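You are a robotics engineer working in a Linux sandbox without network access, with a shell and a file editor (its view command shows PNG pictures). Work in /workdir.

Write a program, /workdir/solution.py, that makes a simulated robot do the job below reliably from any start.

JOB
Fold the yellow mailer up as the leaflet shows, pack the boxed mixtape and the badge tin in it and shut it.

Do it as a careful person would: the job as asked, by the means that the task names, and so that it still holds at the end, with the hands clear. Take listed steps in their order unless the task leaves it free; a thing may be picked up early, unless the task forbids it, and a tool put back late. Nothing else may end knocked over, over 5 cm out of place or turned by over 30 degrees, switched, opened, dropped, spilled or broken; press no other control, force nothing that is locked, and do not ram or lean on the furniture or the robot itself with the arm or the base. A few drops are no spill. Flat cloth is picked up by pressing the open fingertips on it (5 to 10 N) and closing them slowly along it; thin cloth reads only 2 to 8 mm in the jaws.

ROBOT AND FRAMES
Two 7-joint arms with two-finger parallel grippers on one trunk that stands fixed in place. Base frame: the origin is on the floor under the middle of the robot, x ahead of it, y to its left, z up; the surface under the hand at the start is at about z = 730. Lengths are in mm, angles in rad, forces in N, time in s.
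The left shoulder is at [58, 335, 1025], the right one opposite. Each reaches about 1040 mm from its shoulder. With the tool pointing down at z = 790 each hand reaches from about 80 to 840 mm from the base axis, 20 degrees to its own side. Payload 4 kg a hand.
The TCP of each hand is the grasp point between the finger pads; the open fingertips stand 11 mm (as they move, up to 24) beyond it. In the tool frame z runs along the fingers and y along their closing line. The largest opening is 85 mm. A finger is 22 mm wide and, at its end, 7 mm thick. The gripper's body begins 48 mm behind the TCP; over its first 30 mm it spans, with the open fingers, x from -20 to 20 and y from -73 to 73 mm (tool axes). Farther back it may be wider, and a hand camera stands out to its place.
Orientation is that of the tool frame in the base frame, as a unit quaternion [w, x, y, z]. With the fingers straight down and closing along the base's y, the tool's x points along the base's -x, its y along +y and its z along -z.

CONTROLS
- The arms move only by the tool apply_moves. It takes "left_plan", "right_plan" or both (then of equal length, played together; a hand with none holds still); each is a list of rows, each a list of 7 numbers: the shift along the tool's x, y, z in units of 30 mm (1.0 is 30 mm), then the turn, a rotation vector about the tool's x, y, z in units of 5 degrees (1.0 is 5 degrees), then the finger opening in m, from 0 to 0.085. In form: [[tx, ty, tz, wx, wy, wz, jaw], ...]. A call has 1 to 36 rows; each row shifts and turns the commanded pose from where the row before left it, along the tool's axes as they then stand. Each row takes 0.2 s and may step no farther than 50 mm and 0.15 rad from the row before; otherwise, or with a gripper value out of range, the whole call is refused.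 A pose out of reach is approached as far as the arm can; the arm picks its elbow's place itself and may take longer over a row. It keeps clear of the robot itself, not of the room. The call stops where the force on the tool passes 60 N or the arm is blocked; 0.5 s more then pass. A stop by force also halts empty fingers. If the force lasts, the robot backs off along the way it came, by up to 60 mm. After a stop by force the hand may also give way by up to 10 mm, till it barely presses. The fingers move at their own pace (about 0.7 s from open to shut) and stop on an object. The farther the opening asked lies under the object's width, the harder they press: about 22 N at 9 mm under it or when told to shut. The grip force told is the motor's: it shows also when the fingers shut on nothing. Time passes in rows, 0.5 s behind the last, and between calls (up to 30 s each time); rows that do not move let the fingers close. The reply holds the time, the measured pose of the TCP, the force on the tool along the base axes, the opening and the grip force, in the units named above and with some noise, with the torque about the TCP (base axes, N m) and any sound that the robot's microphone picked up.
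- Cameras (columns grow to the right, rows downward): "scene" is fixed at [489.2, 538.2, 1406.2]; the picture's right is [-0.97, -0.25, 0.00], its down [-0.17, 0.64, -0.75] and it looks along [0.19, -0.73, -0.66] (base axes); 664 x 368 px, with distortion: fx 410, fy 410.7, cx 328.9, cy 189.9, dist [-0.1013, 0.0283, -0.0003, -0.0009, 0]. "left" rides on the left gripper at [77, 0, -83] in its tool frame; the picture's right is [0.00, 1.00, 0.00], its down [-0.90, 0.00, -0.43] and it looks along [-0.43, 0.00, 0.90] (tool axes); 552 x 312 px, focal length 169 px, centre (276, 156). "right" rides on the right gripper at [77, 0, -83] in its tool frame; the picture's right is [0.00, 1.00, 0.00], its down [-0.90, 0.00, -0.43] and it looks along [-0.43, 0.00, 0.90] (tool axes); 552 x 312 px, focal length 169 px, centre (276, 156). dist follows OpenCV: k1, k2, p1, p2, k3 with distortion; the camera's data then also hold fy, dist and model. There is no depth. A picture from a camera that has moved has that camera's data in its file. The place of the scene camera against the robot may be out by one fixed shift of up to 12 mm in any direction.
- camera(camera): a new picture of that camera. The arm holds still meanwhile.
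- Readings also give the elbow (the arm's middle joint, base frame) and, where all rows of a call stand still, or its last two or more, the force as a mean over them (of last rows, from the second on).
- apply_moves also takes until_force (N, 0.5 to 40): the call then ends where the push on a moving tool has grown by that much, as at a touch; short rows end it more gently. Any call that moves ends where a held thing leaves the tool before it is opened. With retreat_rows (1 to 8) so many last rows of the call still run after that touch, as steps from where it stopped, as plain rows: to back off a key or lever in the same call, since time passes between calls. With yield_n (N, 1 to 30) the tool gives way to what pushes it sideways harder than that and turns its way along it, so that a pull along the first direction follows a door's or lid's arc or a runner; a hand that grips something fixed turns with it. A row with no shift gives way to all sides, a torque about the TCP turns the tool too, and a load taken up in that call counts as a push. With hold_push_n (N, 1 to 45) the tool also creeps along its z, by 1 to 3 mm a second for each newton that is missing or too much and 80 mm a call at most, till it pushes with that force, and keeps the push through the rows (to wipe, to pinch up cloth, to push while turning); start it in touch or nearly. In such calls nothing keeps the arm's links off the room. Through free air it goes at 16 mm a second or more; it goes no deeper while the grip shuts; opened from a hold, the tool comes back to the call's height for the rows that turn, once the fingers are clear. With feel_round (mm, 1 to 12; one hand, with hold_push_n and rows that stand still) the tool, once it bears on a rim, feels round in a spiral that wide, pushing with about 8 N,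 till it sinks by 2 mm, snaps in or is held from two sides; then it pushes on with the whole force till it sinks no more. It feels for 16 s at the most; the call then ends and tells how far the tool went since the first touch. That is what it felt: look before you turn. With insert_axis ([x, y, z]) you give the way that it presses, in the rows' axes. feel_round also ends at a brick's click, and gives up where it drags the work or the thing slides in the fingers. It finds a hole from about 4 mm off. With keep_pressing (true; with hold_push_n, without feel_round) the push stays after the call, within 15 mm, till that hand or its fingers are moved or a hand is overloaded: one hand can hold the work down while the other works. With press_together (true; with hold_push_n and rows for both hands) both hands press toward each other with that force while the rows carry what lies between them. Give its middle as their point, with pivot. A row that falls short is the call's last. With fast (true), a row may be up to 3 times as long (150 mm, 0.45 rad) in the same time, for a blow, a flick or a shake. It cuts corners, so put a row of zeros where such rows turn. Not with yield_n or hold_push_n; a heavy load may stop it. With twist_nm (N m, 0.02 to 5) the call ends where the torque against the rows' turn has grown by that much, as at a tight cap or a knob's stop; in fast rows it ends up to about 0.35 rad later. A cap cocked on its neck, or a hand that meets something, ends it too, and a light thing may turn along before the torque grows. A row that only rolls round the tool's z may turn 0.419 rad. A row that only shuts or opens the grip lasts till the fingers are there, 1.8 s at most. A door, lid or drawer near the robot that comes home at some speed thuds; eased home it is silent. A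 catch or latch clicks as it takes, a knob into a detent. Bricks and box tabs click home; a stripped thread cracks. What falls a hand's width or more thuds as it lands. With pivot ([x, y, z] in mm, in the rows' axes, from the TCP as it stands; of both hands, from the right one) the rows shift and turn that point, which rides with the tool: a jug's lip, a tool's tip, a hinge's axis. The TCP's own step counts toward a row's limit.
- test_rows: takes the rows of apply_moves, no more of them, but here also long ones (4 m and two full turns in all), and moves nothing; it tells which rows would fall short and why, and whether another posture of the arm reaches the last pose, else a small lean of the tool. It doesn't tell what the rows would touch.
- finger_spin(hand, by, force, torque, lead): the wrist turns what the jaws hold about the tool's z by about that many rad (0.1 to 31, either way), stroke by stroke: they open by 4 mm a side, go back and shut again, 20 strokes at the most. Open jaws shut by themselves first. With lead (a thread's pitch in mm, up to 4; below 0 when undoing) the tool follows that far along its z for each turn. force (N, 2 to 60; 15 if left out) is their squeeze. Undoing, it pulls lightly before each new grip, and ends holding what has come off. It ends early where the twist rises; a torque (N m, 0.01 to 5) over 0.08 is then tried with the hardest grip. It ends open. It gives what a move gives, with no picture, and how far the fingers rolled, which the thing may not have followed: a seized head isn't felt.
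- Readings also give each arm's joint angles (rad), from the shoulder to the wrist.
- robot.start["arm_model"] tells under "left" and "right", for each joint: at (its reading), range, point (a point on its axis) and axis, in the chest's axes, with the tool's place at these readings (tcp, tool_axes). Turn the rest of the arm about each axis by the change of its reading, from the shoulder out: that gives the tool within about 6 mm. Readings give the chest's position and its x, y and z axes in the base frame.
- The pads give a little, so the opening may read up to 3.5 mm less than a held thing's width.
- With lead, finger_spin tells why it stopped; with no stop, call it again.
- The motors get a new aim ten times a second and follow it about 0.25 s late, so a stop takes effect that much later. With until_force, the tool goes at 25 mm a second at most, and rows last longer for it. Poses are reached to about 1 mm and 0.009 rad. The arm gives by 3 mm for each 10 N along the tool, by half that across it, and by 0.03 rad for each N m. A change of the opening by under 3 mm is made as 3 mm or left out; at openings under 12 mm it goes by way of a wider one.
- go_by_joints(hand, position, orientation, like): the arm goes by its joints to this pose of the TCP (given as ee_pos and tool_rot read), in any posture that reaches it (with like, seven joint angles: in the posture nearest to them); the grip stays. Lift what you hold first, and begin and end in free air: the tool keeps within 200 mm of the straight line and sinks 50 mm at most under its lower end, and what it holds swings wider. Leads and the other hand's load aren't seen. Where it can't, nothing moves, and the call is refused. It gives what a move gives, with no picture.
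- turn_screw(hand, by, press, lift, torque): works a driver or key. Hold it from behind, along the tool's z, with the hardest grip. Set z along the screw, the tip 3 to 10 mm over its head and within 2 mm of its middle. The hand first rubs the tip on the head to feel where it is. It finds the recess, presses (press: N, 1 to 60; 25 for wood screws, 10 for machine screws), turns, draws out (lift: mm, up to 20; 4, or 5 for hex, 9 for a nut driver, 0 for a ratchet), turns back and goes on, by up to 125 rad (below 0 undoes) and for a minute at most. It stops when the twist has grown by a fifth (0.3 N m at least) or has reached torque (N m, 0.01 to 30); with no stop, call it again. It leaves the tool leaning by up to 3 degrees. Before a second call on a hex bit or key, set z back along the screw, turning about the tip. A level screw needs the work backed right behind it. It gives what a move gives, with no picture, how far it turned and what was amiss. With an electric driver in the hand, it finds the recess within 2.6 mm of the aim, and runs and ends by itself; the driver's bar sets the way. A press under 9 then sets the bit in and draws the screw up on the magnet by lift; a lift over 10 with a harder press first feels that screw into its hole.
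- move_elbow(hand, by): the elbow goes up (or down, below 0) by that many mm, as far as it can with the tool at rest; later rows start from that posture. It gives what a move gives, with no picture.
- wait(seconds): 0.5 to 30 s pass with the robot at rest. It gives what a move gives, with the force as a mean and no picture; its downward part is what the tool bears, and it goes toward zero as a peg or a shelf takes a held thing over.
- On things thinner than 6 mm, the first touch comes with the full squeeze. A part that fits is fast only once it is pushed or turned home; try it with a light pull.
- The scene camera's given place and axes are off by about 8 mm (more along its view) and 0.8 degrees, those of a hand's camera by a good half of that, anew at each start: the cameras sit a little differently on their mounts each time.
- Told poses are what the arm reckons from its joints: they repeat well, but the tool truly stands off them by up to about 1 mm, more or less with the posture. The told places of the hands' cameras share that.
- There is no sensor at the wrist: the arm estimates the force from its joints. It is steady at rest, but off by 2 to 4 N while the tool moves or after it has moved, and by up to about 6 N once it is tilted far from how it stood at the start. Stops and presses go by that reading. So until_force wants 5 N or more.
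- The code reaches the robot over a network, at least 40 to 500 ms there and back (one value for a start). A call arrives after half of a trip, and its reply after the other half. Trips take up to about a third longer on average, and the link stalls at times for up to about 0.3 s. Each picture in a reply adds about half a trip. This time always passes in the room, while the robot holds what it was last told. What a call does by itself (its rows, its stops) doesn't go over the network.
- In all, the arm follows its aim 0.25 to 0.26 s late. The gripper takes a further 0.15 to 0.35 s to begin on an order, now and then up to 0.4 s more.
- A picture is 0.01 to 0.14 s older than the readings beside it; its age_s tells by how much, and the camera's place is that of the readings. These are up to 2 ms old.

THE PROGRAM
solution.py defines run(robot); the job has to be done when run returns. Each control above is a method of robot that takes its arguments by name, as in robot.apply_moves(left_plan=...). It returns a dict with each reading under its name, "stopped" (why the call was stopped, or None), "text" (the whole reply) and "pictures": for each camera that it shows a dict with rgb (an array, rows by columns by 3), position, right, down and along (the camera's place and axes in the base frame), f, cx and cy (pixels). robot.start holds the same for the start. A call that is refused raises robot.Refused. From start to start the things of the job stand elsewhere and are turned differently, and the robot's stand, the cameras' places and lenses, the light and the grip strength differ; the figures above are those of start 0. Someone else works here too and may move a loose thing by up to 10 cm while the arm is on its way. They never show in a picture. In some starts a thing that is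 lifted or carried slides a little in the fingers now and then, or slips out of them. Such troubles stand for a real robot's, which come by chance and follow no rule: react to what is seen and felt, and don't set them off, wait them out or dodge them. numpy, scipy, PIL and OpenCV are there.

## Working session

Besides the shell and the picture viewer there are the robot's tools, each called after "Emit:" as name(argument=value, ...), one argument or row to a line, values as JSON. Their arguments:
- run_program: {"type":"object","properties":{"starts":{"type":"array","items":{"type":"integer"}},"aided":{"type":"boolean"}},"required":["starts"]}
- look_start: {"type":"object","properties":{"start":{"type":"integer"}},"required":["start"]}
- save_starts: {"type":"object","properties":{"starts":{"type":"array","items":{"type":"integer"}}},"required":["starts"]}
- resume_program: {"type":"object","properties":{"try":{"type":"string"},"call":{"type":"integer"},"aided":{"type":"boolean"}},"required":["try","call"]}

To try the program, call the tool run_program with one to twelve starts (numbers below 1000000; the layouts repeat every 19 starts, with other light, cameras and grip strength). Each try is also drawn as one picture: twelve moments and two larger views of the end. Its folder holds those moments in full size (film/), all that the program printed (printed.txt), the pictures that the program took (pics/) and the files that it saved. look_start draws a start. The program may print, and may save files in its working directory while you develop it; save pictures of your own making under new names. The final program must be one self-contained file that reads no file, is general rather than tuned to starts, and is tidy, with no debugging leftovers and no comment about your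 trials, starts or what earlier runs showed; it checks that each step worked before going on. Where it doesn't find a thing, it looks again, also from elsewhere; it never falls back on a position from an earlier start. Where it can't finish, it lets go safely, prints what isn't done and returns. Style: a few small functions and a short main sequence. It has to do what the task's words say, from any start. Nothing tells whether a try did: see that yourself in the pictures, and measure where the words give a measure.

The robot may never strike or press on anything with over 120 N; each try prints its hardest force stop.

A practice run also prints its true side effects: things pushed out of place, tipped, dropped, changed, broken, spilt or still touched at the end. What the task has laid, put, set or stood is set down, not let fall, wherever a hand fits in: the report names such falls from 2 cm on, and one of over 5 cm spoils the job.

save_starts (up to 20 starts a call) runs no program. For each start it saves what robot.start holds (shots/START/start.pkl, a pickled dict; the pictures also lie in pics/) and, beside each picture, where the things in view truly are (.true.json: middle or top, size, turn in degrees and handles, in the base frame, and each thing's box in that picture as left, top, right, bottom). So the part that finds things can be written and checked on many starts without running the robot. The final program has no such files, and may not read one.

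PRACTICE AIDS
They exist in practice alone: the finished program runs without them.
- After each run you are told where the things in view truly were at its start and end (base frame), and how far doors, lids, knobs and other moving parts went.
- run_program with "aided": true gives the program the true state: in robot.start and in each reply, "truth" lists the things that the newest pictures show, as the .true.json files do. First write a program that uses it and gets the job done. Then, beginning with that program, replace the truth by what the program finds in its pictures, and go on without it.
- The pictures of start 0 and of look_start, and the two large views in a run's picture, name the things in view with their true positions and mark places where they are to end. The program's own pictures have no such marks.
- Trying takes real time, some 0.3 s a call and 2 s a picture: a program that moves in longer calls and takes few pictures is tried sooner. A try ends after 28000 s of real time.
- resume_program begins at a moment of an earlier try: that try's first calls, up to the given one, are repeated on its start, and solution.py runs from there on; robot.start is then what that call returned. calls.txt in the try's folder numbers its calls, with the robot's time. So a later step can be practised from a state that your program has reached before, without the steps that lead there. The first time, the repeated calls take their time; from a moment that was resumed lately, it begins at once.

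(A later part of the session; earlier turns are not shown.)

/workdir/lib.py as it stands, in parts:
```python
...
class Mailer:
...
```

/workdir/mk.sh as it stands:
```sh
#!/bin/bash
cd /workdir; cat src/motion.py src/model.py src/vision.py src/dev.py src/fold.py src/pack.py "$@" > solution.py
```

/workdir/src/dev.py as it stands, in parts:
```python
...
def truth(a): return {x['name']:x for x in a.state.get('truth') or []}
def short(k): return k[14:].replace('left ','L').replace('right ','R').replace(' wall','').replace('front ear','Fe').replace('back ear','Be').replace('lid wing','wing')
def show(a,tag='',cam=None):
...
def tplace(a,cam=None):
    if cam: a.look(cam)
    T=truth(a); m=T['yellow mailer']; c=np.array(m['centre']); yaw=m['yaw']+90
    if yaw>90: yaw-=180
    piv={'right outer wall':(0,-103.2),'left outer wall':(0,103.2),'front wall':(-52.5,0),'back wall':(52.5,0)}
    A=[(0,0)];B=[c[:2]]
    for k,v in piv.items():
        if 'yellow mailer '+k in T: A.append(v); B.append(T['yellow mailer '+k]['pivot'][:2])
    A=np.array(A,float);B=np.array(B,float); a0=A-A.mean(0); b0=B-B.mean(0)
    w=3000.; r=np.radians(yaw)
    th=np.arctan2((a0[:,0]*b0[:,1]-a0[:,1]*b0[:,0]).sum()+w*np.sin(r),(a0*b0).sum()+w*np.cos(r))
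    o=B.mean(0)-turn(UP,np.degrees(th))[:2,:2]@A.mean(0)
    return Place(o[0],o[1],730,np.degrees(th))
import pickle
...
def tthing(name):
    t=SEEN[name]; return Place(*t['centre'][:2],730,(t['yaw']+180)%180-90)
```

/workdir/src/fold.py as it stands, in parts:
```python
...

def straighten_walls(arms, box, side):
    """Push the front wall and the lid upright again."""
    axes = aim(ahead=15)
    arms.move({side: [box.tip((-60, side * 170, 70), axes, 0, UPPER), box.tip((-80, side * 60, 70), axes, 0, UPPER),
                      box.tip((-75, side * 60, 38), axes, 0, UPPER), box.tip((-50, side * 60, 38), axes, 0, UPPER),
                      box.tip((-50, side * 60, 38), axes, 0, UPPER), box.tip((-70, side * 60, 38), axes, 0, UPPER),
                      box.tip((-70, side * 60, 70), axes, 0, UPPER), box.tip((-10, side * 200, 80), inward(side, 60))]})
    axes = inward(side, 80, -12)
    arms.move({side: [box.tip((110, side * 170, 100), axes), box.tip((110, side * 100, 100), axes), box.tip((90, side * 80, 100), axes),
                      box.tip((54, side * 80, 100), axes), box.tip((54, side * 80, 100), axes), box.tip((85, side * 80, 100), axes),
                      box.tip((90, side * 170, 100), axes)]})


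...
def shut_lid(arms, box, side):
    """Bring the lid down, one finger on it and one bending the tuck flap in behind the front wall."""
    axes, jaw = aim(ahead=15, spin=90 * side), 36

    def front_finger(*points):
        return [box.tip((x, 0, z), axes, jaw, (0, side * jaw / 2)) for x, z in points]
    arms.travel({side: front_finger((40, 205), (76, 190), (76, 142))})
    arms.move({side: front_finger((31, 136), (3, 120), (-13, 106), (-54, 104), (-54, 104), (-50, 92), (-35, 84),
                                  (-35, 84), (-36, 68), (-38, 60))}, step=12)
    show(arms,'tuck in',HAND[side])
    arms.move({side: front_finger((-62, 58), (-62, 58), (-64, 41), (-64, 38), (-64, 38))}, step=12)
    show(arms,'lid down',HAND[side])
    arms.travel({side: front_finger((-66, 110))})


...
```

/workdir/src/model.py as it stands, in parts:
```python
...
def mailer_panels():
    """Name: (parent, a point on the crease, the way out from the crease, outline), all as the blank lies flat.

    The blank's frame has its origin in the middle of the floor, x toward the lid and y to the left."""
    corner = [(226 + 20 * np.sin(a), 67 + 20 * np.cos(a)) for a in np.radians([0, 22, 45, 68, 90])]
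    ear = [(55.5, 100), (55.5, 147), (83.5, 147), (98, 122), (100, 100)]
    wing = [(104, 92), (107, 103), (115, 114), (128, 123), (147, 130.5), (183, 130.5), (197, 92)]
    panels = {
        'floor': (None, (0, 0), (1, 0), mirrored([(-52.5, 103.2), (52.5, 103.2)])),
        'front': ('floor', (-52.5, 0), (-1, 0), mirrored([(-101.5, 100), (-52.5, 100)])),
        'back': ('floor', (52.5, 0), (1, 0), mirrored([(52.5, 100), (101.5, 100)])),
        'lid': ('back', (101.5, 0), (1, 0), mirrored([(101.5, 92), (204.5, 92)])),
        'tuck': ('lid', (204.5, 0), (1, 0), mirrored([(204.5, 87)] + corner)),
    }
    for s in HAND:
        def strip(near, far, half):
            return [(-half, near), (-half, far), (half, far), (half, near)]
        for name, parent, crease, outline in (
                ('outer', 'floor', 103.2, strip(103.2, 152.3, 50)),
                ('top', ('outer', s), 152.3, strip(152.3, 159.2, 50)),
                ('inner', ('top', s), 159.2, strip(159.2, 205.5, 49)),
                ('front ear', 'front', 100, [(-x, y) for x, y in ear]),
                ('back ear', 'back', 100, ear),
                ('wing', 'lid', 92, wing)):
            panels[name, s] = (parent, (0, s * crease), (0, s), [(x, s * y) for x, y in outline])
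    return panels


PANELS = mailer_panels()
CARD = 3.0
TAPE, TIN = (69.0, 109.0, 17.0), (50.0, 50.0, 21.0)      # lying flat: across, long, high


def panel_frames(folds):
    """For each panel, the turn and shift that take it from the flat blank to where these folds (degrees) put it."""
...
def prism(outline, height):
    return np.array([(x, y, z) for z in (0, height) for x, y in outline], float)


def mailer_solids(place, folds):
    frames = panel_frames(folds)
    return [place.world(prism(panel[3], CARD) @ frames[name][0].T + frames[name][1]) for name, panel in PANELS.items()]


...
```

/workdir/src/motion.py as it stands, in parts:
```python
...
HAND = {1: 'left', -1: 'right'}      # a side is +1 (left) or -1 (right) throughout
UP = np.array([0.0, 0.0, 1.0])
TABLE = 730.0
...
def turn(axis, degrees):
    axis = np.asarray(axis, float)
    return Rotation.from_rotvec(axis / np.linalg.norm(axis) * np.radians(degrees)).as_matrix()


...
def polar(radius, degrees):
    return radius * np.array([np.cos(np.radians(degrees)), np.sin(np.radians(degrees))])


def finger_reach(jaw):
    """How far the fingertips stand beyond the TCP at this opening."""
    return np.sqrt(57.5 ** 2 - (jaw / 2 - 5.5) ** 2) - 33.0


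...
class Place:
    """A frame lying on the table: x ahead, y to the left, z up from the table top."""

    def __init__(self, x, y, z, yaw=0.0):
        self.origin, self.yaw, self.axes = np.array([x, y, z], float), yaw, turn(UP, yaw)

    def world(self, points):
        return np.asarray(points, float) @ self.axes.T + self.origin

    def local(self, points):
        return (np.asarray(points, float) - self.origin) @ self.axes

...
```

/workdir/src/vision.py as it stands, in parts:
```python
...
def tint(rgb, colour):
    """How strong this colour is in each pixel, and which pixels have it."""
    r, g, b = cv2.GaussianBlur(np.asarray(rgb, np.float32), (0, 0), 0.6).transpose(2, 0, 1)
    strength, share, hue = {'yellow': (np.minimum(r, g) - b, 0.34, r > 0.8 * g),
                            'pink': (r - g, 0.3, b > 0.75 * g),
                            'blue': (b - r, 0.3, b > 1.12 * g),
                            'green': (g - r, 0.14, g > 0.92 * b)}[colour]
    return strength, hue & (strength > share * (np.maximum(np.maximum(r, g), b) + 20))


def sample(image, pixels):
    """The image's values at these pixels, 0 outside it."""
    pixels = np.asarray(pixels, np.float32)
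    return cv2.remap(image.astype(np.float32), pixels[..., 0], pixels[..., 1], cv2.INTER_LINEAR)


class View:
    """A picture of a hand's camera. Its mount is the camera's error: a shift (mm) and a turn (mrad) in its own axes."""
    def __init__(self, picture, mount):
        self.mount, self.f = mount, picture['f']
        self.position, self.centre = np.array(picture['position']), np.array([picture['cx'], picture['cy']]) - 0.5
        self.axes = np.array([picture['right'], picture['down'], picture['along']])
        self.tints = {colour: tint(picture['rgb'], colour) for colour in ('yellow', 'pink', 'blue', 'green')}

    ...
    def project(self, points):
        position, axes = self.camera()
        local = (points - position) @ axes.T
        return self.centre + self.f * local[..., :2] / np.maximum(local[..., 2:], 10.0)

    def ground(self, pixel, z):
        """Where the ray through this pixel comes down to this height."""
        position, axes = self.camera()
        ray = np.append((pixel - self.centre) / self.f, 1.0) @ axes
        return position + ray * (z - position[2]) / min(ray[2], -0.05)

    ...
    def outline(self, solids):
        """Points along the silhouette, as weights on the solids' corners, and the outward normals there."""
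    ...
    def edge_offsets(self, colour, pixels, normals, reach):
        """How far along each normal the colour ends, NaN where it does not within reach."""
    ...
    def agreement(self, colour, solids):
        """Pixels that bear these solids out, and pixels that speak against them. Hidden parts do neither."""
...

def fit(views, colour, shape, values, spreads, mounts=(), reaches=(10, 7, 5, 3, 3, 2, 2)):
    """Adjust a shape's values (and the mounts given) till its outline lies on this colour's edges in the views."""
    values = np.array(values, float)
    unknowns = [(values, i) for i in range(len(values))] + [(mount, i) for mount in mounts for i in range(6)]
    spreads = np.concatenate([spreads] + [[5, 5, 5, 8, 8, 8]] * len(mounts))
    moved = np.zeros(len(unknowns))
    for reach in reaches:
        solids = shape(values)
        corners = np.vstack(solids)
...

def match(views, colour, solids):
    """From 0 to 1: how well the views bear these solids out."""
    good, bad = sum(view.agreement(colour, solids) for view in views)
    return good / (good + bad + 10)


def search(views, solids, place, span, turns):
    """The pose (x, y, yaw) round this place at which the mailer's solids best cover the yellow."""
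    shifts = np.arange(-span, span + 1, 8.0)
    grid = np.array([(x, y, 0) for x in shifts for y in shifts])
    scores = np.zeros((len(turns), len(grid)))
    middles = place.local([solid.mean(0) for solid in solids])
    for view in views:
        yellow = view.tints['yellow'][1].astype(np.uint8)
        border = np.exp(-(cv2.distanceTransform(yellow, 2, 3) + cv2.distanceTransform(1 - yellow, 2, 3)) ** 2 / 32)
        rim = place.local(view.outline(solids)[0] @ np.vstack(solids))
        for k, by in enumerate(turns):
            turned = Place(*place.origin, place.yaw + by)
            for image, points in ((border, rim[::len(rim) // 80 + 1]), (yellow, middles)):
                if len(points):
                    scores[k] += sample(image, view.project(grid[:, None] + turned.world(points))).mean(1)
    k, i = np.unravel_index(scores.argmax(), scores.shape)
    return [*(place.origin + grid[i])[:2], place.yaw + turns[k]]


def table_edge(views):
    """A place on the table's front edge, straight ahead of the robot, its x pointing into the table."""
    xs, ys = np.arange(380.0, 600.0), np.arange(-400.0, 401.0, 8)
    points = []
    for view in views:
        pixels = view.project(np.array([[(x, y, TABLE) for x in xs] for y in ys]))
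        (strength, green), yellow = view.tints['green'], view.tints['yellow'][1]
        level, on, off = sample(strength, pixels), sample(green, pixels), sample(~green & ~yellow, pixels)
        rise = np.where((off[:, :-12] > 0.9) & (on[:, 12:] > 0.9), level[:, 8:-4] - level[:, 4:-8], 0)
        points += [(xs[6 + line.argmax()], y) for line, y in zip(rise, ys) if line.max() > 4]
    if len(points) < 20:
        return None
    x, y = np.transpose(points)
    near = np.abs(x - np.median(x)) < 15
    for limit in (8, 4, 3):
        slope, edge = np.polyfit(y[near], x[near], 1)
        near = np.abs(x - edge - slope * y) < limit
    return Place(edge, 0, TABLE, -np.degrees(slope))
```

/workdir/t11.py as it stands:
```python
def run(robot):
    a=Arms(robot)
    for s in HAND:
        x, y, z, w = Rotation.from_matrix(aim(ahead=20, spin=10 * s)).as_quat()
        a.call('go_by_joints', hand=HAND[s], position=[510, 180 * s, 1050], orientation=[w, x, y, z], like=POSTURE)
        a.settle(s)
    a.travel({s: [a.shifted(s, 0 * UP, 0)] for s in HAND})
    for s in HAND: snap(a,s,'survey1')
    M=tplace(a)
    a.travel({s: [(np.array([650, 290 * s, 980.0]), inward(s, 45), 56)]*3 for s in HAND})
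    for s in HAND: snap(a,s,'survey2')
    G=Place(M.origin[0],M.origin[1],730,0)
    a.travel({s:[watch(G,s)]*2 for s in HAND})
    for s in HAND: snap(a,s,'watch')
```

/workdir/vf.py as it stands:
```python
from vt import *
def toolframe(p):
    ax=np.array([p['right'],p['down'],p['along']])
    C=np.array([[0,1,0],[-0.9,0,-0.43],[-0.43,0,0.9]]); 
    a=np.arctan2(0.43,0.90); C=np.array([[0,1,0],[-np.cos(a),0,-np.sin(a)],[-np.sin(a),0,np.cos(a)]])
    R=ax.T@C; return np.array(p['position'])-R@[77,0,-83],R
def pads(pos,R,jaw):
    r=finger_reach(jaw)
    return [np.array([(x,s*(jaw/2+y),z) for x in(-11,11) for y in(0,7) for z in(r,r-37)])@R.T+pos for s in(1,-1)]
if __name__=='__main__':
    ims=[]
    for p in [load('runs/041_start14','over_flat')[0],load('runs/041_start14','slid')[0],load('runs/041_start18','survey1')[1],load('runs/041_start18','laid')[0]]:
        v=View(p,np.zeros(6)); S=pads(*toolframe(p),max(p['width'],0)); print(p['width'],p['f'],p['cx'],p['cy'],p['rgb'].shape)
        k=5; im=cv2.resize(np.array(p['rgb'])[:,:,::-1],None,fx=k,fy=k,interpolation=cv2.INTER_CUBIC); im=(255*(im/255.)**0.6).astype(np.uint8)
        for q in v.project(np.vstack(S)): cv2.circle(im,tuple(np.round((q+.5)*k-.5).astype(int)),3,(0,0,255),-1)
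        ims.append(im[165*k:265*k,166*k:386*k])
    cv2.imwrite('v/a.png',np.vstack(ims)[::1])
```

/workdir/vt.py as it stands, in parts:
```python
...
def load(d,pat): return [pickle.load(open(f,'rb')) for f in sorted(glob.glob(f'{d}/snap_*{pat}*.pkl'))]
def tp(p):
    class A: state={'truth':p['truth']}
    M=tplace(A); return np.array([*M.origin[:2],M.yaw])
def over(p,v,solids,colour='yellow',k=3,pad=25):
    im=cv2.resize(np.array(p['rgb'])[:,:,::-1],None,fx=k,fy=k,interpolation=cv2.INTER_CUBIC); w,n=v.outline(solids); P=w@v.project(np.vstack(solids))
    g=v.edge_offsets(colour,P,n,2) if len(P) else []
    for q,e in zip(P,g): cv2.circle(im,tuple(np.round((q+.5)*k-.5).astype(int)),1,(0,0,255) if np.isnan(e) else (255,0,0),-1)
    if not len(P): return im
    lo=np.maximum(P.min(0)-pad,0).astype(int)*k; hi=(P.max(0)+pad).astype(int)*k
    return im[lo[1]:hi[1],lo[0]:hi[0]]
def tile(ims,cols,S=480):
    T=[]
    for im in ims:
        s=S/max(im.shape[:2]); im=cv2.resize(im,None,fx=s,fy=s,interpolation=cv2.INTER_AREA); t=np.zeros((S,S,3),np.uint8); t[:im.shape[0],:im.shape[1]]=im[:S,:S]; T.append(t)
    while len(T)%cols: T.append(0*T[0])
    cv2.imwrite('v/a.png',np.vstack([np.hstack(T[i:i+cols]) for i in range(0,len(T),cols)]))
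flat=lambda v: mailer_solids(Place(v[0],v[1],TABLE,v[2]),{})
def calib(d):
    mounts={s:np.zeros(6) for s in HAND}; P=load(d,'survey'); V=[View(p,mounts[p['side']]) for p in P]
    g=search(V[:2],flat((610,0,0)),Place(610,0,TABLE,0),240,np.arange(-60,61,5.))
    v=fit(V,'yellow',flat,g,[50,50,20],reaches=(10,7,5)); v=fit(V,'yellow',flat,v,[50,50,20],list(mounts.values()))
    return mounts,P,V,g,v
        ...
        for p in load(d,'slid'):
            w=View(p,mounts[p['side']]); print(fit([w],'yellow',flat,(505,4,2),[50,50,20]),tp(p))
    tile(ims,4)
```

```bash
cd /workdir && python3 - <<'E'
import re
s=open('src/vision.py').read()
s=s.replace("""                            'green': (g - r, 0.14, g > 0.92 * b)}[colour]
    return strength, hue & (strength > share * (np.maximum(np.maximum(r, g), b) + 20))""",
"""                            'green': (g - r, 0.14, g > 0.92 * b),
                            'black': (28 - most + np.minimum(np.minimum(r, g), b), 0.1, most < 150)}[colour]
    return strength, hue & (strength > share * (most + 20))""")
s=s.replace("""transpose(2, 0, 1)
""","""transpose(2, 0, 1)
    most = np.maximum(np.maximum(r, g), b)
""")
s=s.replace("('yellow', 'pink', 'blue', 'green')}","('yellow', 'pink', 'blue', 'green', 'black')}")
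a=s.index('def fit('); b=s.index('def match(')
s=s[:a]+'''def fit(sights, values, spreads, mounts=(), reaches=(10, 7, 5, 3, 3, 2, 2)):
    """Adjust values (and the mounts given) till in each sight (view, colour, shape) the outline lies on the colour's edge."""
    values = np.array(values, float)
    unknowns = [(values, i) for i in range(len(values))] + [(mount, i) for mount in mounts for i in range(6)]
    spreads = np.concatenate([spreads] + [[5, 5, 5, 8, 8, 8]] * len(mounts))
    moved = np.zeros(len(unknowns))

    def corner_pixels():
        corners = {shape: np.vstack(shape(values)) for shape in {shape for _, _, shape in sights}}
        return [view.project(corners[shape]) for view, _, shape in sights]
    for reach in reaches:
        before, slopes = corner_pixels(), []
        for array, i in unknowns:
            array[i] += 0.1
            slopes.append([(after - pixels) / 0.1 for after, pixels in zip(corner_pixels(), before)])
            array[i] -= 0.1
        rows, gaps = [np.zeros((0, len(unknowns)))], [[]]
        for k, (view, colour, shape) in enumerate(sights):
            weights, normals = view.outline(shape(values))
            if len(weights):
                gap = view.edge_offsets(colour, weights @ before[k], normals, reach)
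                rows.append(np.transpose([np.sum(weights @ slope[k] * normals, 1) for slope in slopes])[~np.isnan(gap)])
                gaps.append(gap[~np.isnan(gap)])
        rows, gaps, step = np.vstack(rows), np.concatenate(gaps), np.zeros(len(unknowns))
        for _ in range(4):
            trusted = rows.T / (1 + ((gaps - rows @ step) / (0.3 * reach)) ** 2) ** 2
            step = np.linalg.solve(trusted @ rows + np.diag(spreads ** -2.0), trusted @ gaps - moved / spreads ** 2)
        moved += step
        for (array, i), change in zip(unknowns, step):
            array[i] += change
    return values


'''+s[b:]
open('src/vision.py','w').write(s)
t=open('vt.py').read()
t=t.replace("fit(V,'yellow',flat,","fit([(w,'yellow',flat) for w in V],").replace("fit([w],'yellow',flat,","fit([(w,'yellow',flat)],")
open('vt.py','w').write(t)
E
./mk.sh t11.py; cat > vg.py <<'E'
from vf import *
def pad(pos,R,jaw,g):
    r=finger_reach(jaw)+g[0]
    return [np.array([(x,s*(jaw/2+y),z) for x in(-g[1],g[2]) for y in(g[3],g[4]) for z in(r,r-g[5])])@R.T+pos for s in(1,-1)]
G0=[0,11,11,0,7,33]
if __name__=='__main__':
  ims=[]
  for d in sorted(glob.glob('runs/042_*')):
    mounts,P,V,g,v=calib(d); T=tp(P[0])
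    # mounts with true pose fixed
    Q=P+load(d,'watch'); W=[View(p,mounts[p['side']]) for p in Q]
    fit([(w,'yellow',flat) for w in W],T,[.01,.01,.3],list(mounts.values()))
    out=[]
    for p,w in zip(P[2:],V[2:]):
        pos,R=toolframe(p); sh=lambda g,pos=pos,R=R,p=p: pad(pos,R,p['width'],g)
        m=w.mount.copy()
        fit([(w,'black',lambda v:sh(G0))],[],[],[w.mount]); out.append(w.mount-m)
        ims.append(over(p,w,sh(G0),'black',k=5,pad=12))
    print(d[5:],v-T,*out)
  tile(ims[:12],3,400)
E
python3 vg.py
```

```text
042_start20 [ 1.3  -0.58  0.15] [-0.86  0.15 -0.46 -0.79 -0.42  0.22] [1.29 2.42 2.67 0.44 0.7  1.12]
042_start22 [ 1.23  0.09 -0.32] [-1.8  -0.52 -0.29 -0.38 -0.81 -1.58] [-1.32  2.48  0.62 -0.52  1.25  0.89]
042_start24 [1.04 0.96 0.04] [ 1.59  1.58  3.18 -0.22 -1.91 -1.25] [ 0.16  1.4  -1.1  -0.06 -0.48  0.18]
042_start25 [0.23 0.46 0.51] [-1.01  0.98  2.89 -0.49  1.23  0.43] [-1.1  -0.64  1.75 -0.57 -0.34 -1.22]
042_start26 [0.33 1.2  0.12] [-0.71 -0.5   1.54 -0.14 -1.16 -1.14] [-2.58  0.64 -0.49 -1.24  0.12 -0.83]
042_start27 [ 1.05  2.18 -0.03] [-0.33 -0.17  0.73 -0.29 -1.74 -3.42] [-1.29  2.48  2.86 -0.52 -1.26 -0.61]
042_start29 [1.79 0.14 0.11] [-0.48  1.71  3.45 -0.49 -0.6  -0.59] [ 1.72  2.34  1.89 -0.02 -0.99  1.97]
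042_start30 [2.03 1.42 0.1 ] [ 0.18  2.74  2.84 -0.27  0.31 -0.41] [ 1.52  0.65 -0.12 -0.66  0.92  2.09]
042_start31 [ 1.98  1.03 -0.22] [ 1.08 -0.63 -0.98 -0.15 -0.25 -0.79] [-1.53  2.78 -0.24 -0.37 -0.47 -0.81]
042_start32 [0.49 0.71 0.07] [-0.37 -0.32 -1.   -0.97 -2.05 -4.09] [-1.53  2.01 -1.87  1.12  0.69  0.38]
042_start35 [ 0.95  1.31 -0.14] [-0.4   0.85  1.73 -0.23 -0.27  0.55] [ 1.73  1.61  1.46 -0.15 -1.19  1.81]
042_start36 [1.17 0.02 0.26] [ 1.97  1.38  3.4  -0.11  0.61  0.95] [ 0.78 -0.44 -0.63 -0.45  1.23  0.84]
```

View /workdir/v/a.png

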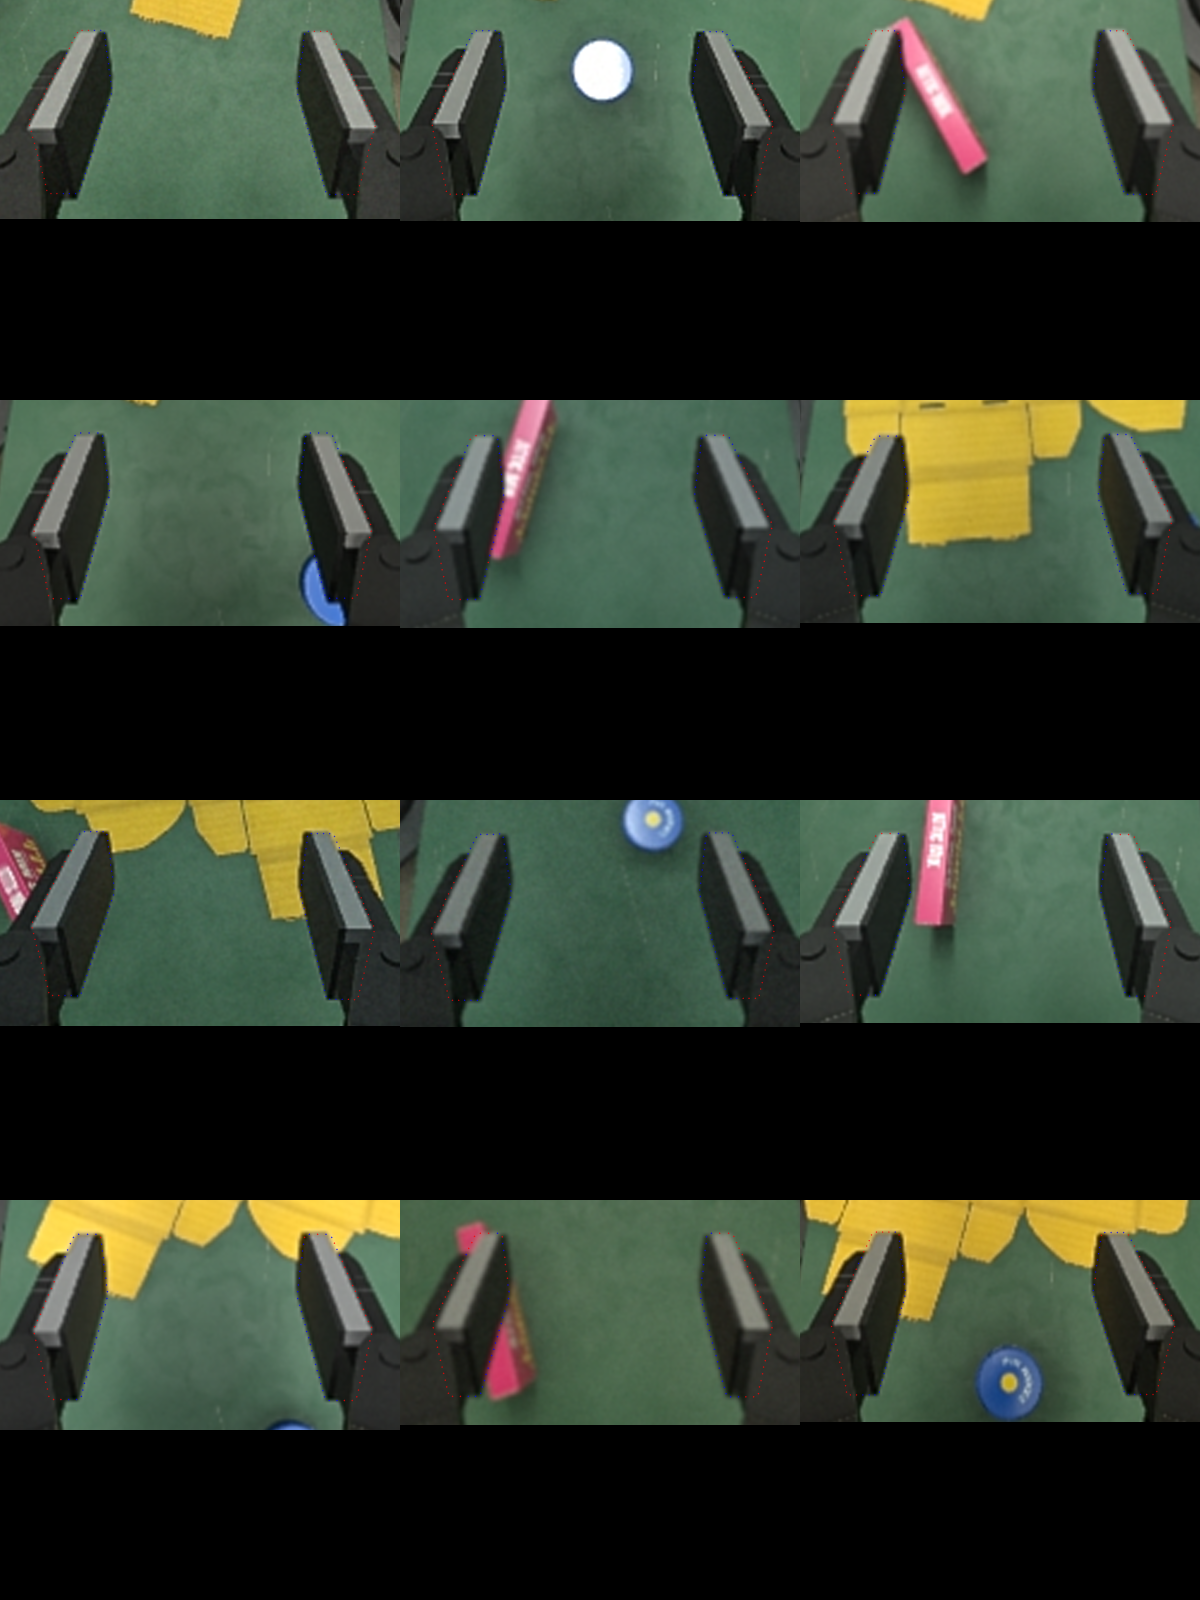

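```bash
cd /workdir && cat > vg2.py <<'E'
from vg import *
D=sorted(glob.glob('runs/042_*')); Gs=[]
for d in D:
    mounts,P,V,g,v=calib(d); T=tp(P[0])
    Q=P+load(d,'watch'); W=[View(p,mounts[p['side']]) for p in Q]
    fit([(w,'yellow',flat) for w in W],T,[.01,.01,.3],list(mounts.values()))
    for p,w in zip(P[2:],V[2:]):
        pos,R=toolframe(p)
        g=fit([(w,'black',lambda g: pad(pos,R,p['width'],g))],G0,[2,2,.01,2,2,.01],reaches=(5,3,3,2,2)); Gs.append(g)
G=np.mean(Gs,0); print(G,np.std(Gs,0))
for name,GG in (('nominal',G0),('fitted',G),('none',None)):
  E=[];E0=[]
  for d in D:
    mounts={s:np.zeros(6) for s in HAND}; P=load(d,'survey'); V=[View(p,mounts[p['side']]) for p in P]; T=tp(P[0])
    F=[(w,'black',lambda v,S=pad(*toolframe(p),p['width'],GG): S) for p,w in zip(P[2:],V[2:])] if GG is not None else []
    if F: fit(F,[],[],list(mounts.values()),reaches=(12,8,5))
    Y=[(w,'yellow',flat) for w in V]
    v=fit(Y,T+(3,-3,2),[50,50,20],reaches=(10,7,5)); v=fit(Y+F,v,[50,50,20],list(mounts.values()),reaches=(7,5,3,3,2,2))
    E0.append(v-T)
    E.append(np.concatenate([fit([(View(p,mounts[p['side']]),'yellow',flat)],T+(2,2,1),[50,50,20])-T for p in load(d,'watch')]))
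  print(name,np.mean(E0,0),np.std(E0,0),np.mean(E,0),np.std(E,0),np.abs(E).max(0))
E
python3 vg2.py
```

```text
[ 0.2  10.9  11.   -0.26  8.79 33.  ] [0.75 0.91 0.   1.03 1.48 0.  ]
nominal [1.01 0.71 0.04] [0.6  0.76 0.19] [ 0.61  0.64  0.15  0.64  0.07 -0.09] [0.54 0.79 0.23 0.61 0.58 0.19] [1.64 2.56 0.49 1.73 1.32 0.44]
fitted [1.18 0.75 0.05] [0.59 0.81 0.18] [ 0.85  0.7   0.17  0.84 -0.06 -0.09] [0.51 0.58 0.23 0.59 0.59 0.19] [1.67 1.84 0.52 2.02 1.29 0.41]
none [1.13 0.74 0.06] [0.57 0.72 0.21] [ 1.21  0.63  0.08  1.31 -0.21 -0.02] [0.54 0.68 0.2  0.62 0.79 0.22] [1.92 1.91 0.46 2.37 2.4  0.52]
```

```bash
cd /workdir && cat > vm.py <<'E'
from vt import *
NAMES=[n for n in PANELS if n!='floor']
def tfolds(p,old):
    f=dict(old)
    for t in p['truth']:
        if 'now' in t:
            k=t['name'][14:]; s=1 if k.startswith('left') else -1 if k.startswith('right') else 0
            k=k.replace('left ','').replace('right ','').replace('wall top','top').replace(' wall','').replace('lid wing','wing').replace('tuck flap','tuck')
            f[(k,s) if s else k]=t['now']
    return f
def shape(v): return mailer_solids(Place(v[0],v[1],TABLE,v[2]),dict(zip(NAMES,v[3:])))
def side(s): return {('outer',s):90,('top',s):93,('inner',s):87}
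def ears(s,a): return {('front ear',s):a,('back ear',s):a}
EXP=[('slid',{}),('back',{'back':87,('back ear',1):-15}),('front',{'front':90,**ears(1,-25),**ears(-1,-15)}),('ears',ears(-1,88)),('straight',{}),('r_side',side(-1)),('swapped',{}),('l_ears',ears(1,88)),('l_side',side(1)),('tray',{}),('tape_in',{}),('tin_in',{}),('wing',{('wing',1):90}),('tuck',{('wing',-1):100,'tuck':70}),('shut',{'lid':90,'tuck':90})]
if __name__=='__main__':
    d='runs/041_start14'; mounts,P,V,g,v=calib(d); f={n:0 for n in NAMES}; tf=dict(f); ims=[]; pose=(512,0,0)
    for tag,ch in EXP:
        for p in load(d,tag)[:1 if tag=='ears' else 2]:
            w=View(p,mounts[p['side']]); tf=tfolds(p,tf); T=tp(p); old=dict(f); f.update(ch)
            if tag=='tray': pose=(557,0,0)
            t=time.time(); sp=[30,30,10]+[20 if n in ch else 3 for n in NAMES]
            v=fit([(w,'yellow',shape)],[*pose,*f.values()],sp); t=time.time()-t
            u=fit([(w,'yellow',shape)],[*pose,*old.values()],sp) if ch else v
            pose=v[:3]; f=dict(zip(NAMES,v[3:]))
            print(tag,p['side'],v[:3]-T,w.agreement('yellow',shape(v)),w.agreement('yellow',shape(u)),'%.1fs'%t,{str(n).replace("'",''):(round(f[n]),round(tf[n])) for n in NAMES if abs(f[n]-tf[n])>4})
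            ims.append(over(p,w,shape(v),k=2)); ch={}
    tile(ims,5,330)
E
python3 vm.py
```

```text
slid 1 [ 0.99 -0.56  0.21] [19655     5] [19655     5] 0.1s {}
slid -1 [1.55 1.15 0.12] [19560     6] [19560     6] 0.1s {}
back 1 [ 0.17 -1.13  0.14] [15050    70] [12958  4663] 0.1s {}
front -1 [ 1.43  1.22 -0.06] [15038   149] [14991   163] 0.1s {'front': (95, 90), '(front ear, -1)': (-36, 0), '(back ear, -1)': (11, -23)}
ears -1 [ 1.34  0.75 -0.07] [15724    68] [15815    57] 0.1s {}
straight -1 [ 1.19  0.87 -0.27] [12572    50] [12572    50] 0.1s {'front': (95, 90)}
r_side -1 [ 0.72  0.93 -0.16] [10789     6] [10780  1197] 0.1s {'front': (95, 90), '(outer, -1)': (85, 0), '(top, -1)': (93, 0), '(back ear, -1)': (85, 89)}
swapped 1 [-0.47  0.4   0.14] [11908    68] [11908    68] 0.1s {'front': (95, 90), '(back ear, -1)': (85, 89)}
l_ears 1 [-0.54  0.14  0.05] [12396    79] [12480    65] 0.1s {'front': (96, 90), '(back ear, -1)': (85, 89)}
l_side 1 [ 0.69 -0.26  0.08] [11055    28] [11077  1321] 0.1s {'front': (96, 90), '(inner, 1)': (87, 0), '(back ear, -1)': (85, 89)}
tray 1 [-5.39  0.    0.27] [10304    29] [10304    29] 0.1s {'front': (96, 90), '(inner, 1)': (87, 0), '(back ear, -1)': (85, 89)}
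tape_in 1 [-3.84  0.48  0.42] [10862    14] [10862    14] 0.1s {'front': (94, 89), '(inner, 1)': (87, 0), '(back ear, -1)': (85, 89)}
tape_in -1 [-2.3   0.57  0.15] [10839     1] [10839     1] 0.1s {'(back ear, -1)': (85, 89)}
tin_in 1 [-2.79  0.14  0.26] [10678    15] [10678    15] 0.1s {'front': (93, 89), '(back ear, -1)': (85, 89)}
tin_in -1 [-2.38  1.5  -0.02] [9833   10] [9833   10] 0.1s {'front': (94, 89), '(back ear, 1)': (85, 89), '(back ear, -1)': (84, 89)}
wing 1 [-3.1  -0.15  0.5 ] [9474   26] [9485   42] 0.1s {'(back ear, 1)': (85, 89), '(back ear, -1)': (84, 89)}
tuck 1 [-3.63 -0.47  0.13] [9053    1] [8838  154] 0.1s {'front': (94, 89), '(back ear, 1)': (85, 89), '(back ear, -1)': (84, 89), '(wing, -1)': (99, 103)}
tuck -1 [-2.28  0.92  0.21] [8796    5] [8796    5] 0.1s {'front': (94, 89), '(back ear, 1)': (85, 89), '(back ear, -1)': (85, 89), '(wing, -1)': (99, 103)}
shut 1 [-2.72  0.17  0.27] [6110   90] [6109 1066] 0.1s {'front': (95, 89), 'lid': (75, 90), 'tuck': (98, 89), '(back ear, 1)': (85, 89), '(back ear, -1)': (85, 90)}
shut -1 [-1.77  0.58  0.33] [6139   50] [6139   50] 0.1s {'front': (95, 89), 'lid': (77, 90), 'tuck': (100, 89), '(back ear, 1)': (85, 90), '(back ear, -1)': (85, 90)}
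```

View /workdir/v/a.png

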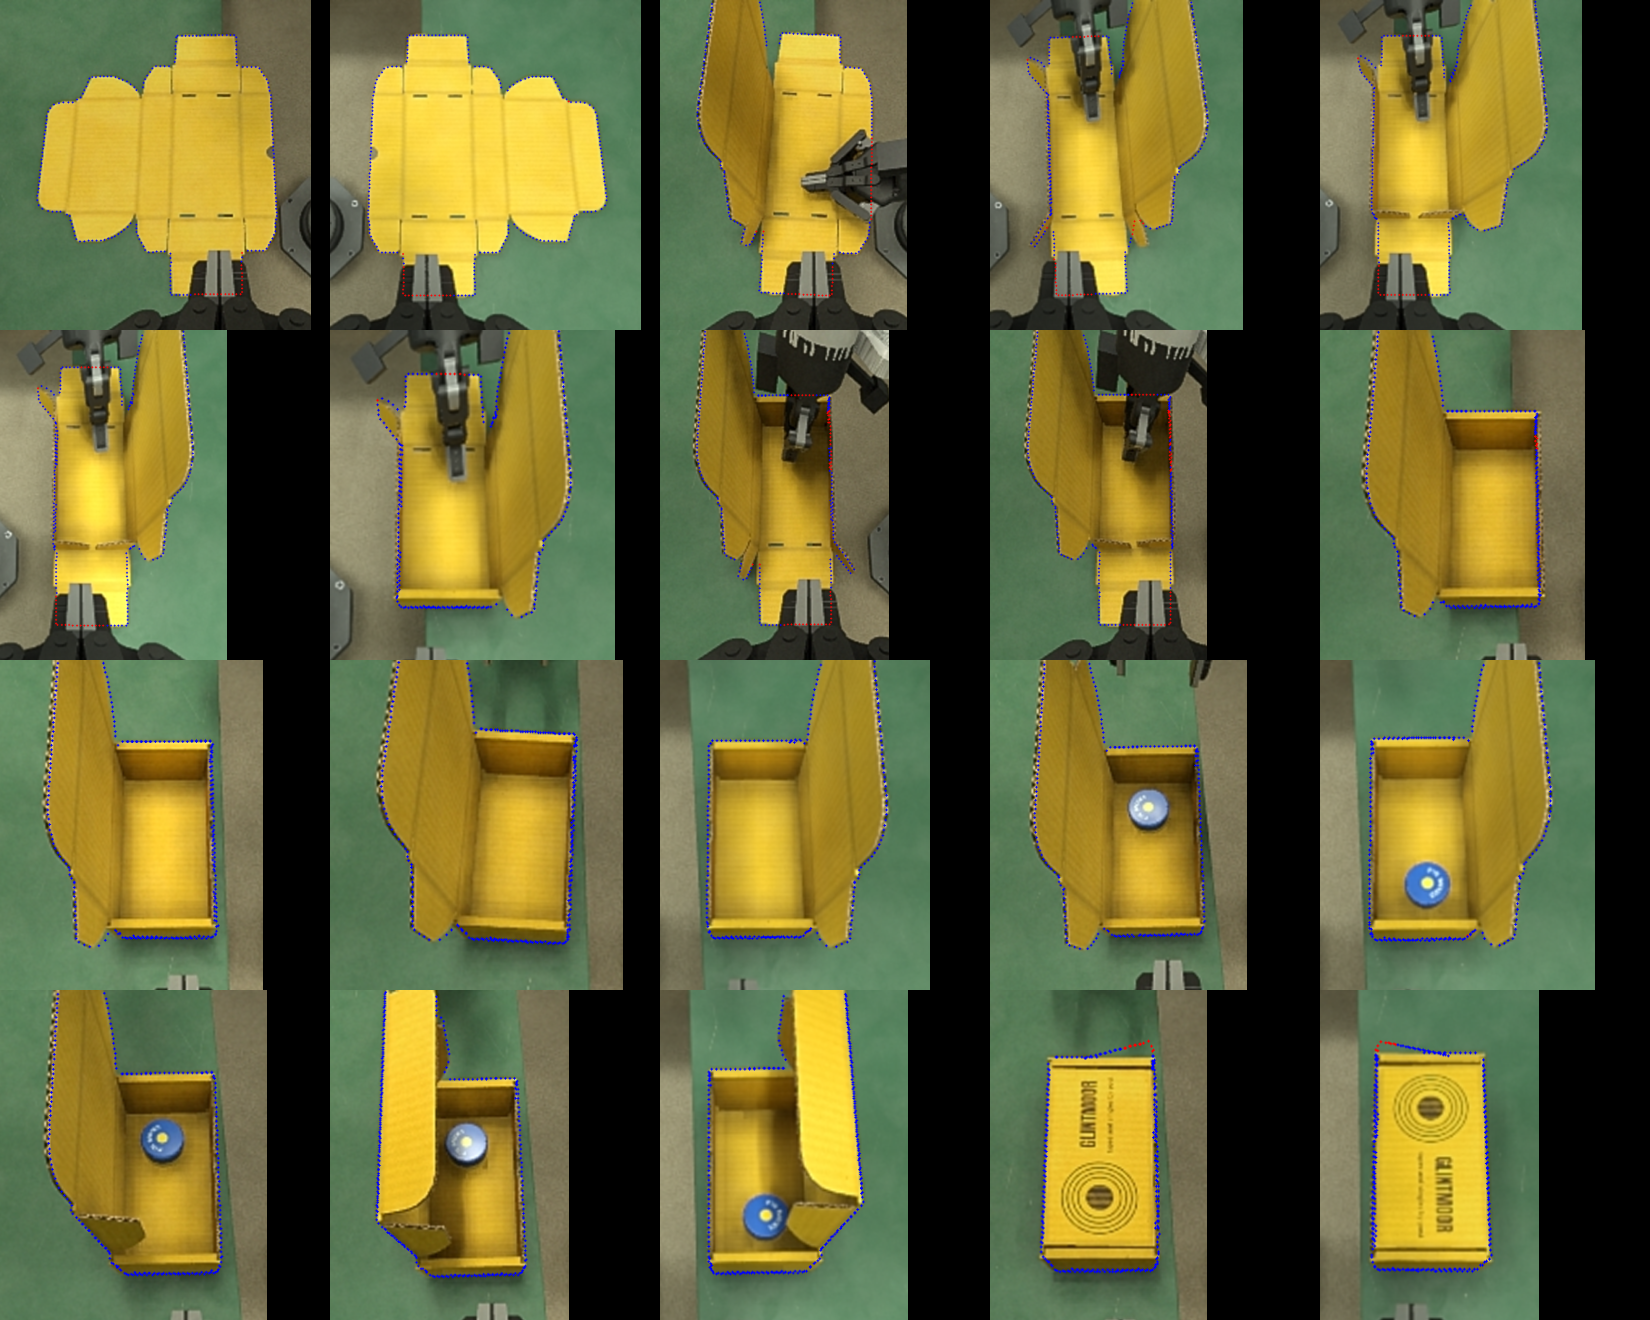

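```bash
cd /workdir && cp -r src src_old && python3 - <<'E'
s=open('src/motion.py').read()
s=s.replace('''    def __init__(self, x, y, z, yaw=0.0):
        self.origin, self.yaw, self.axes = np.array([x, y, z], float), yaw, turn(UP, yaw)
''','''    def __init__(self, x, y, yaw=0.0):
        self.move_to(x, y, yaw)

    def move_to(self, x, y, yaw):
        self.pose = np.array([x, y, yaw], float)
        self.origin, self.yaw, self.axes = np.array([x, y, TABLE]), yaw, turn(UP, yaw)
''')
open('src/motion.py','w').write(s)

s=open('src/model.py').read()
a=s.index('def mailer_solids')
s=s[:a]+'''class Mailer(Place):
    """Where the mailer's floor lies, and how far its panels are folded."""

    def __init__(self, x, y, yaw=0.0, folds=()):
        super().__init__(x, y, yaw)
        self.folds = dict(folds)

    def solids(self):
        return [self.world(prism(PANELS[name][3], CARD) @ axes.T + shift)
                for name, (axes, shift) in panel_frames(self.folds).items() if name]


class Mixtape(Place):
    """Its length lies along y. It stands on a long edge or lies flat, on the table or on something this high."""
    name, colour, side, size, turns = 'mixtape', 'pink', 1, (69.0, 109.0, 17.0), range(-90, 90, 30)

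    def __init__(self, x, y, yaw=0.0, standing=False, on=0.0):
        super().__init__(x, y, (yaw + 90) % 180 - 90)
        self.standing, self.on = standing, on

    def solids(self):
        """The four faces of its sleeve."""
        across, length, high = self.size[::-1] if self.standing else self.size
        ring = [(x * across / 2, self.on + z * high) for x, z in ((-1, 0), (-1, 1), (1, 1), (1, 0))]
        return [self.world([(x, length / 2, z), (x, -length / 2, z), (u, -length / 2, w), (u, length / 2, w)])
                for (x, z), (u, w) in zip(ring, ring[1:] + ring[:1])]


class Tin(Place):
    name, colour, side, size, turns = 'badge tin', 'blue', -1, (50.0, 50.0, 21.0), (0,)

    def __init__(self, x, y, yaw=0.0, standing=False, on=0.0):
        super().__init__(x, y)
        self.standing, self.on = False, on

    def solids(self):
        return [self.world(prism([polar(self.size[0] / 2, a) for a in range(0, 360, 24)], self.size[2]) + self.on * UP)]


def finger_pads(position, axes, jaw):
    pad = prism([(-11, 0), (-11, 7), (11, 7), (11, 0)], -33) + (0, jaw / 2, finger_reach(jaw))
    return [position + pad * (1, s, 1) @ axes.T for s in HAND]
'''
s=s.replace("""TAPE, TIN = (69.0, 109.0, 17.0), (50.0, 50.0, 21.0)      # lying flat: across, long, high
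""","")
open('src/model.py','w').write(s)

s=open('src/vision.py').read()
a=s.index('def match('); b=s.index('def table_edge')
s=s[:a]+'''def match(views, colour, solids):
    """From 0 to 1: how well the views bear these solids out."""
    good, bad = sum(view.agreement(colour, solids) for view in views)
    return good / (good + bad + 10)


def search(views, box, span, turns):
    """The pose round the mailer's present one at which it best covers the yellow."""
    shifts, solids = np.arange(-span, span + 1, 8.0), box.solids()
    grid = np.array([(x, y, 0) for x in shifts for y in shifts])
    scores = np.zeros((len(turns), len(grid)))
    middles = box.local([solid.mean(0) for solid in solids])
    for view in views:
        yellow = view.tints['yellow'][1].astype(np.uint8)
        border = np.exp(-(cv2.distanceTransform(yellow, 2, 3) + cv2.distanceTransform(1 - yellow, 2, 3)) ** 2 / 32)
        rim = box.local(view.outline(solids)[0] @ np.vstack(solids))
        for k, by in enumerate(turns):
            turned = Place(*box.pose + (0, 0, by))
            for image, points in ((border, rim[::len(rim) // 80 + 1]), (yellow, middles)):
                if len(points):
                    scores[k] += sample(image, view.project(grid[:, None] + turned.world(points))).mean(1)
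    k, i = np.unravel_index(scores.argmax(), scores.shape)
    return box.pose + (*grid[i][:2], turns[k])


def fit_mailer(views, pose, folds):
    """The mailer with these folds, fitted from this pose. Panels that stand free may lean a little."""
    free = [name for name in ('back', 'lid', 'tuck', ('wing', 1), ('wing', -1)) if folds.get('back') and not folds.get('lid')]

    def shape(values):
        return Mailer(*values[:3], {**folds, **dict(zip(free, values[3:]))}).solids()
    values = fit([(view, 'yellow', shape) for view in views], [*pose, *(folds.get(name, 0) for name in free)],
                 [30, 30, 10] + [2] * len(free))
    return Mailer(*values[:3], {**folds, **dict(zip(free, values[3:]))})


def measure_mailer(views, box, made):
    """The mailer as the views show it, or None. The folds just made may have sprung back by any amount."""
    folds = {**box.folds, **made}
    for span in (0, 128):
        pose = search(views, Mailer(*box.pose, folds), span, np.arange(-40, 41, 5)) if span else box.pose
        seen = fit_mailer(views, pose, folds)
        for name, angle in made.items():
            angles = np.arange(angle, -41, -8)
            scores = [sum(view.agreement('yellow', Mailer(*seen.pose, {**seen.folds, name: a}).solids()) for view in views)
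                      @ (1, -1) + 30 * (a == angle) for a in angles]
            seen.folds[name] = angles[np.argmax(scores)]
        seen = fit_mailer(views, seen.pose, {**folds, **{name: seen.folds[name] for name in made}})
        if match(views, 'yellow', seen.solids()) > 0.96:
            return seen
    return None


def measure_thing(views, kind, on=0.0):
    """The mixtape or the tin as the views show it, or None."""
    spots = []
    for view in views:
        mask = cv2.dilate(view.tints[kind.colour][1].astype(np.uint8), np.ones((3, 3)))
        _, _, stats, centres = cv2.connectedComponentsWithStats(mask)
        for area, centre in zip(stats[1:, 4], centres[1:]):
            x, y, _ = view.ground(centre, TABLE + 20)
            if area > 50 and 400 < x < 1000 and abs(y) < 540 and all(np.hypot(x - u, y - v) > 30 for u, v in spots):
                spots.append((x, y))
    found = []
    for spot in spots:
        for standing in (False, True)[:len(kind.turns)]:
            def shape(values):
                return kind(*values, standing, on).solids()
            for yaw in kind.turns:
                values = fit([(view, kind.colour, shape) for view in views], (*spot, yaw), [30, 30, 30], reaches=(12, 8, 5, 3, 2))
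                found.append((match(views, kind.colour, shape(values)), kind(*values, standing, on)))
    score, thing = max(found, key=lambda each: each[0], default=(0, None))
    return thing, score


'''+s[b:]
s=s.replace("return Place(edge, 0, TABLE, -np.degrees(slope))","return Place(edge, 0, -np.degrees(slope))")
open('src/vision.py','w').write(s)
s=open('src/dev.py').read()
s=s.replace("Place(o[0],o[1],730,np.degrees(th))","Place(o[0],o[1],np.degrees(th))").replace("Place(*t['centre'][:2],730,","Place(*t['centre'][:2],")
open('src/dev.py','w').write(s)
t=open('vt.py').read()
t=t.replace("mailer_solids(Place(v[0],v[1],TABLE,v[2]),{})","Mailer(*v).solids()").replace("search(V[:2],flat((610,0,0)),Place(610,0,TABLE,0),240,","search(V[:2],Mailer(610,0),240,")
open('vt.py','w').write(t)
E
./mk.sh t11.py; cat > vm2.py <<'E'
from vm import *
if __name__=='__main__':
    d='runs/041_start14'; mounts,P,V,g,v=calib(d); box=Mailer(512,0); ims=[]; prev={}
    for tag,ch in EXP:
        ch={k:a for k,a in ch.items() if a>0}
        for p in load(d,tag)[:1 if tag=='ears' else 2]:
            w=View(p,mounts[p['side']]); T=tp(p)
            if tag=='tray': box.move_to(557,0,0)
            t=time.time(); seen=measure_mailer([w],box,ch); t=time.time()-t
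            print(tag,p['side'],seen.pose-T,'%.3f %.1fs'%(match([w],'yellow',seen.solids()),t),{str(n).replace("'",''):round(seen.folds[n]) for n in ch},end='')
            if ch and p['side'] in prev:
                s2=measure_mailer([prev[p['side']]],box,ch); print('  undone:',s2 and {str(n).replace("'",''):round(s2.folds[n]) for n in ch},end='')
            print(); prev[p['side']]=w
            box=Mailer(*seen.pose,{**box.folds,**ch}); ch={}
            s3=measure_mailer([w],Mailer(*box.pose+(40,-70,15),box.folds),{}); print('     far:',s3 and s3.pose-T)
E
python3 vm2.py
```

```text
slid 1 [ 1.16 -0.08  0.28] 0.999 0.1s {}
     far: [ 1.16 -0.11  0.29]
slid -1 [1.94 0.73 0.05] 0.999 0.1s {}
     far: [1.94 0.71 0.05]
back 1 [ 0.72 -0.83  0.16] 0.989 0.1s {'back': 89}  undone: {'back': -1}
     far: [ 0.72 -0.82  0.15]
front -1 [0.66 1.1  0.07] 0.988 0.1s {'front': 42}  undone: None
     far: [ 5.45  1.15 -0.17]
ears -1 [0.68 0.52 0.15] 0.988 0.2s {'(front ear, -1)': 0, '(back ear, -1)': 88}  undone: {'(front ear, -1)': -40, '(back ear, -1)': -16}
     far: [0.75 0.47 0.08]
straight -1 [ 5.65  0.95 -0.27] 0.974 0.1s {}
     far: [ 5.67  0.92 -0.27]
r_side -1 [ 5.49  0.87 -0.23] 0.979 0.2s {'(outer, -1)': 90, '(top, -1)': 93, '(inner, -1)': 87}  undone: {'(outer, -1)': 2, '(top, -1)': -35, '(inner, -1)': 31}
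     far: [ 5.48  0.89 -0.23]
swapped 1 [ 3.01 -0.32 -0.17] 0.985 0.1s {}
     far: [ 3.1  -0.32 -0.14]
l_ears 1 [ 3.48 -0.02 -0.14] 0.995 0.2s {'(front ear, 1)': 0, '(back ear, 1)': 88}  undone: {'(front ear, 1)': -40, '(back ear, 1)': -16}
     far: [ 3.34  0.01 -0.17]
l_side 1 [ 4.36 -0.39  0.09] 0.996 0.2s {'(outer, 1)': 90, '(top, 1)': 93, '(inner, 1)': 87}  undone: {'(outer, 1)': 2, '(top, 1)': -35, '(inner, 1)': 39}
     far: [ 4.33 -0.34  0.07]
tray 1 [ 0.33 -0.31 -0.05] 0.999 0.1s {}
     far: [ 0.33 -0.31 -0.06]
tape_in 1 [ 4.36 -0.13 -0.03] 0.996 0.1s {}
     far: [ 4.32 -0.1  -0.12]
tape_in -1 [ 0.15 -0.05  0.11] 0.999 0.1s {}
     far: [ 0.21 -0.24  0.22]
tin_in 1 [ 0.09 -0.03  0.05] 0.997 0.1s {}
     far: [ 0.1  -0.04  0.06]
tin_in -1 [ 0.81  0.67 -0.07] 0.998 0.1s {}
     far: [ 0.47 -5.54  0.16]
wing 1 [-0.46 -0.46  0.31] 0.996 0.1s {'(wing, 1)': 90}  undone: {'(wing, 1)': -5}
     far: [-0.47 -0.44  0.31]
tuck 1 [-0.7  -0.63  0.11] 0.999 0.2s {'(wing, -1)': 100, 'tuck': 70}  undone: {'(wing, -1)': 20, 'tuck': 32}
     far: [-0.7  -0.63  0.11]
tuck -1 [0.63 0.79 0.24] 0.999 0.1s {}
     far: [0.63 0.79 0.24]
shut 1 [-3.34 -0.21  0.28] 0.995 0.1s {'lid': 90, 'tuck': 90}  undone: {'lid': 2, 'tuck': 90}
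     far: [-3.34 -0.21  0.28]
shut -1 [-2.61  0.43  0.07] 0.993 0.1s {}
     far: [-2.6   0.42  0.08]
```

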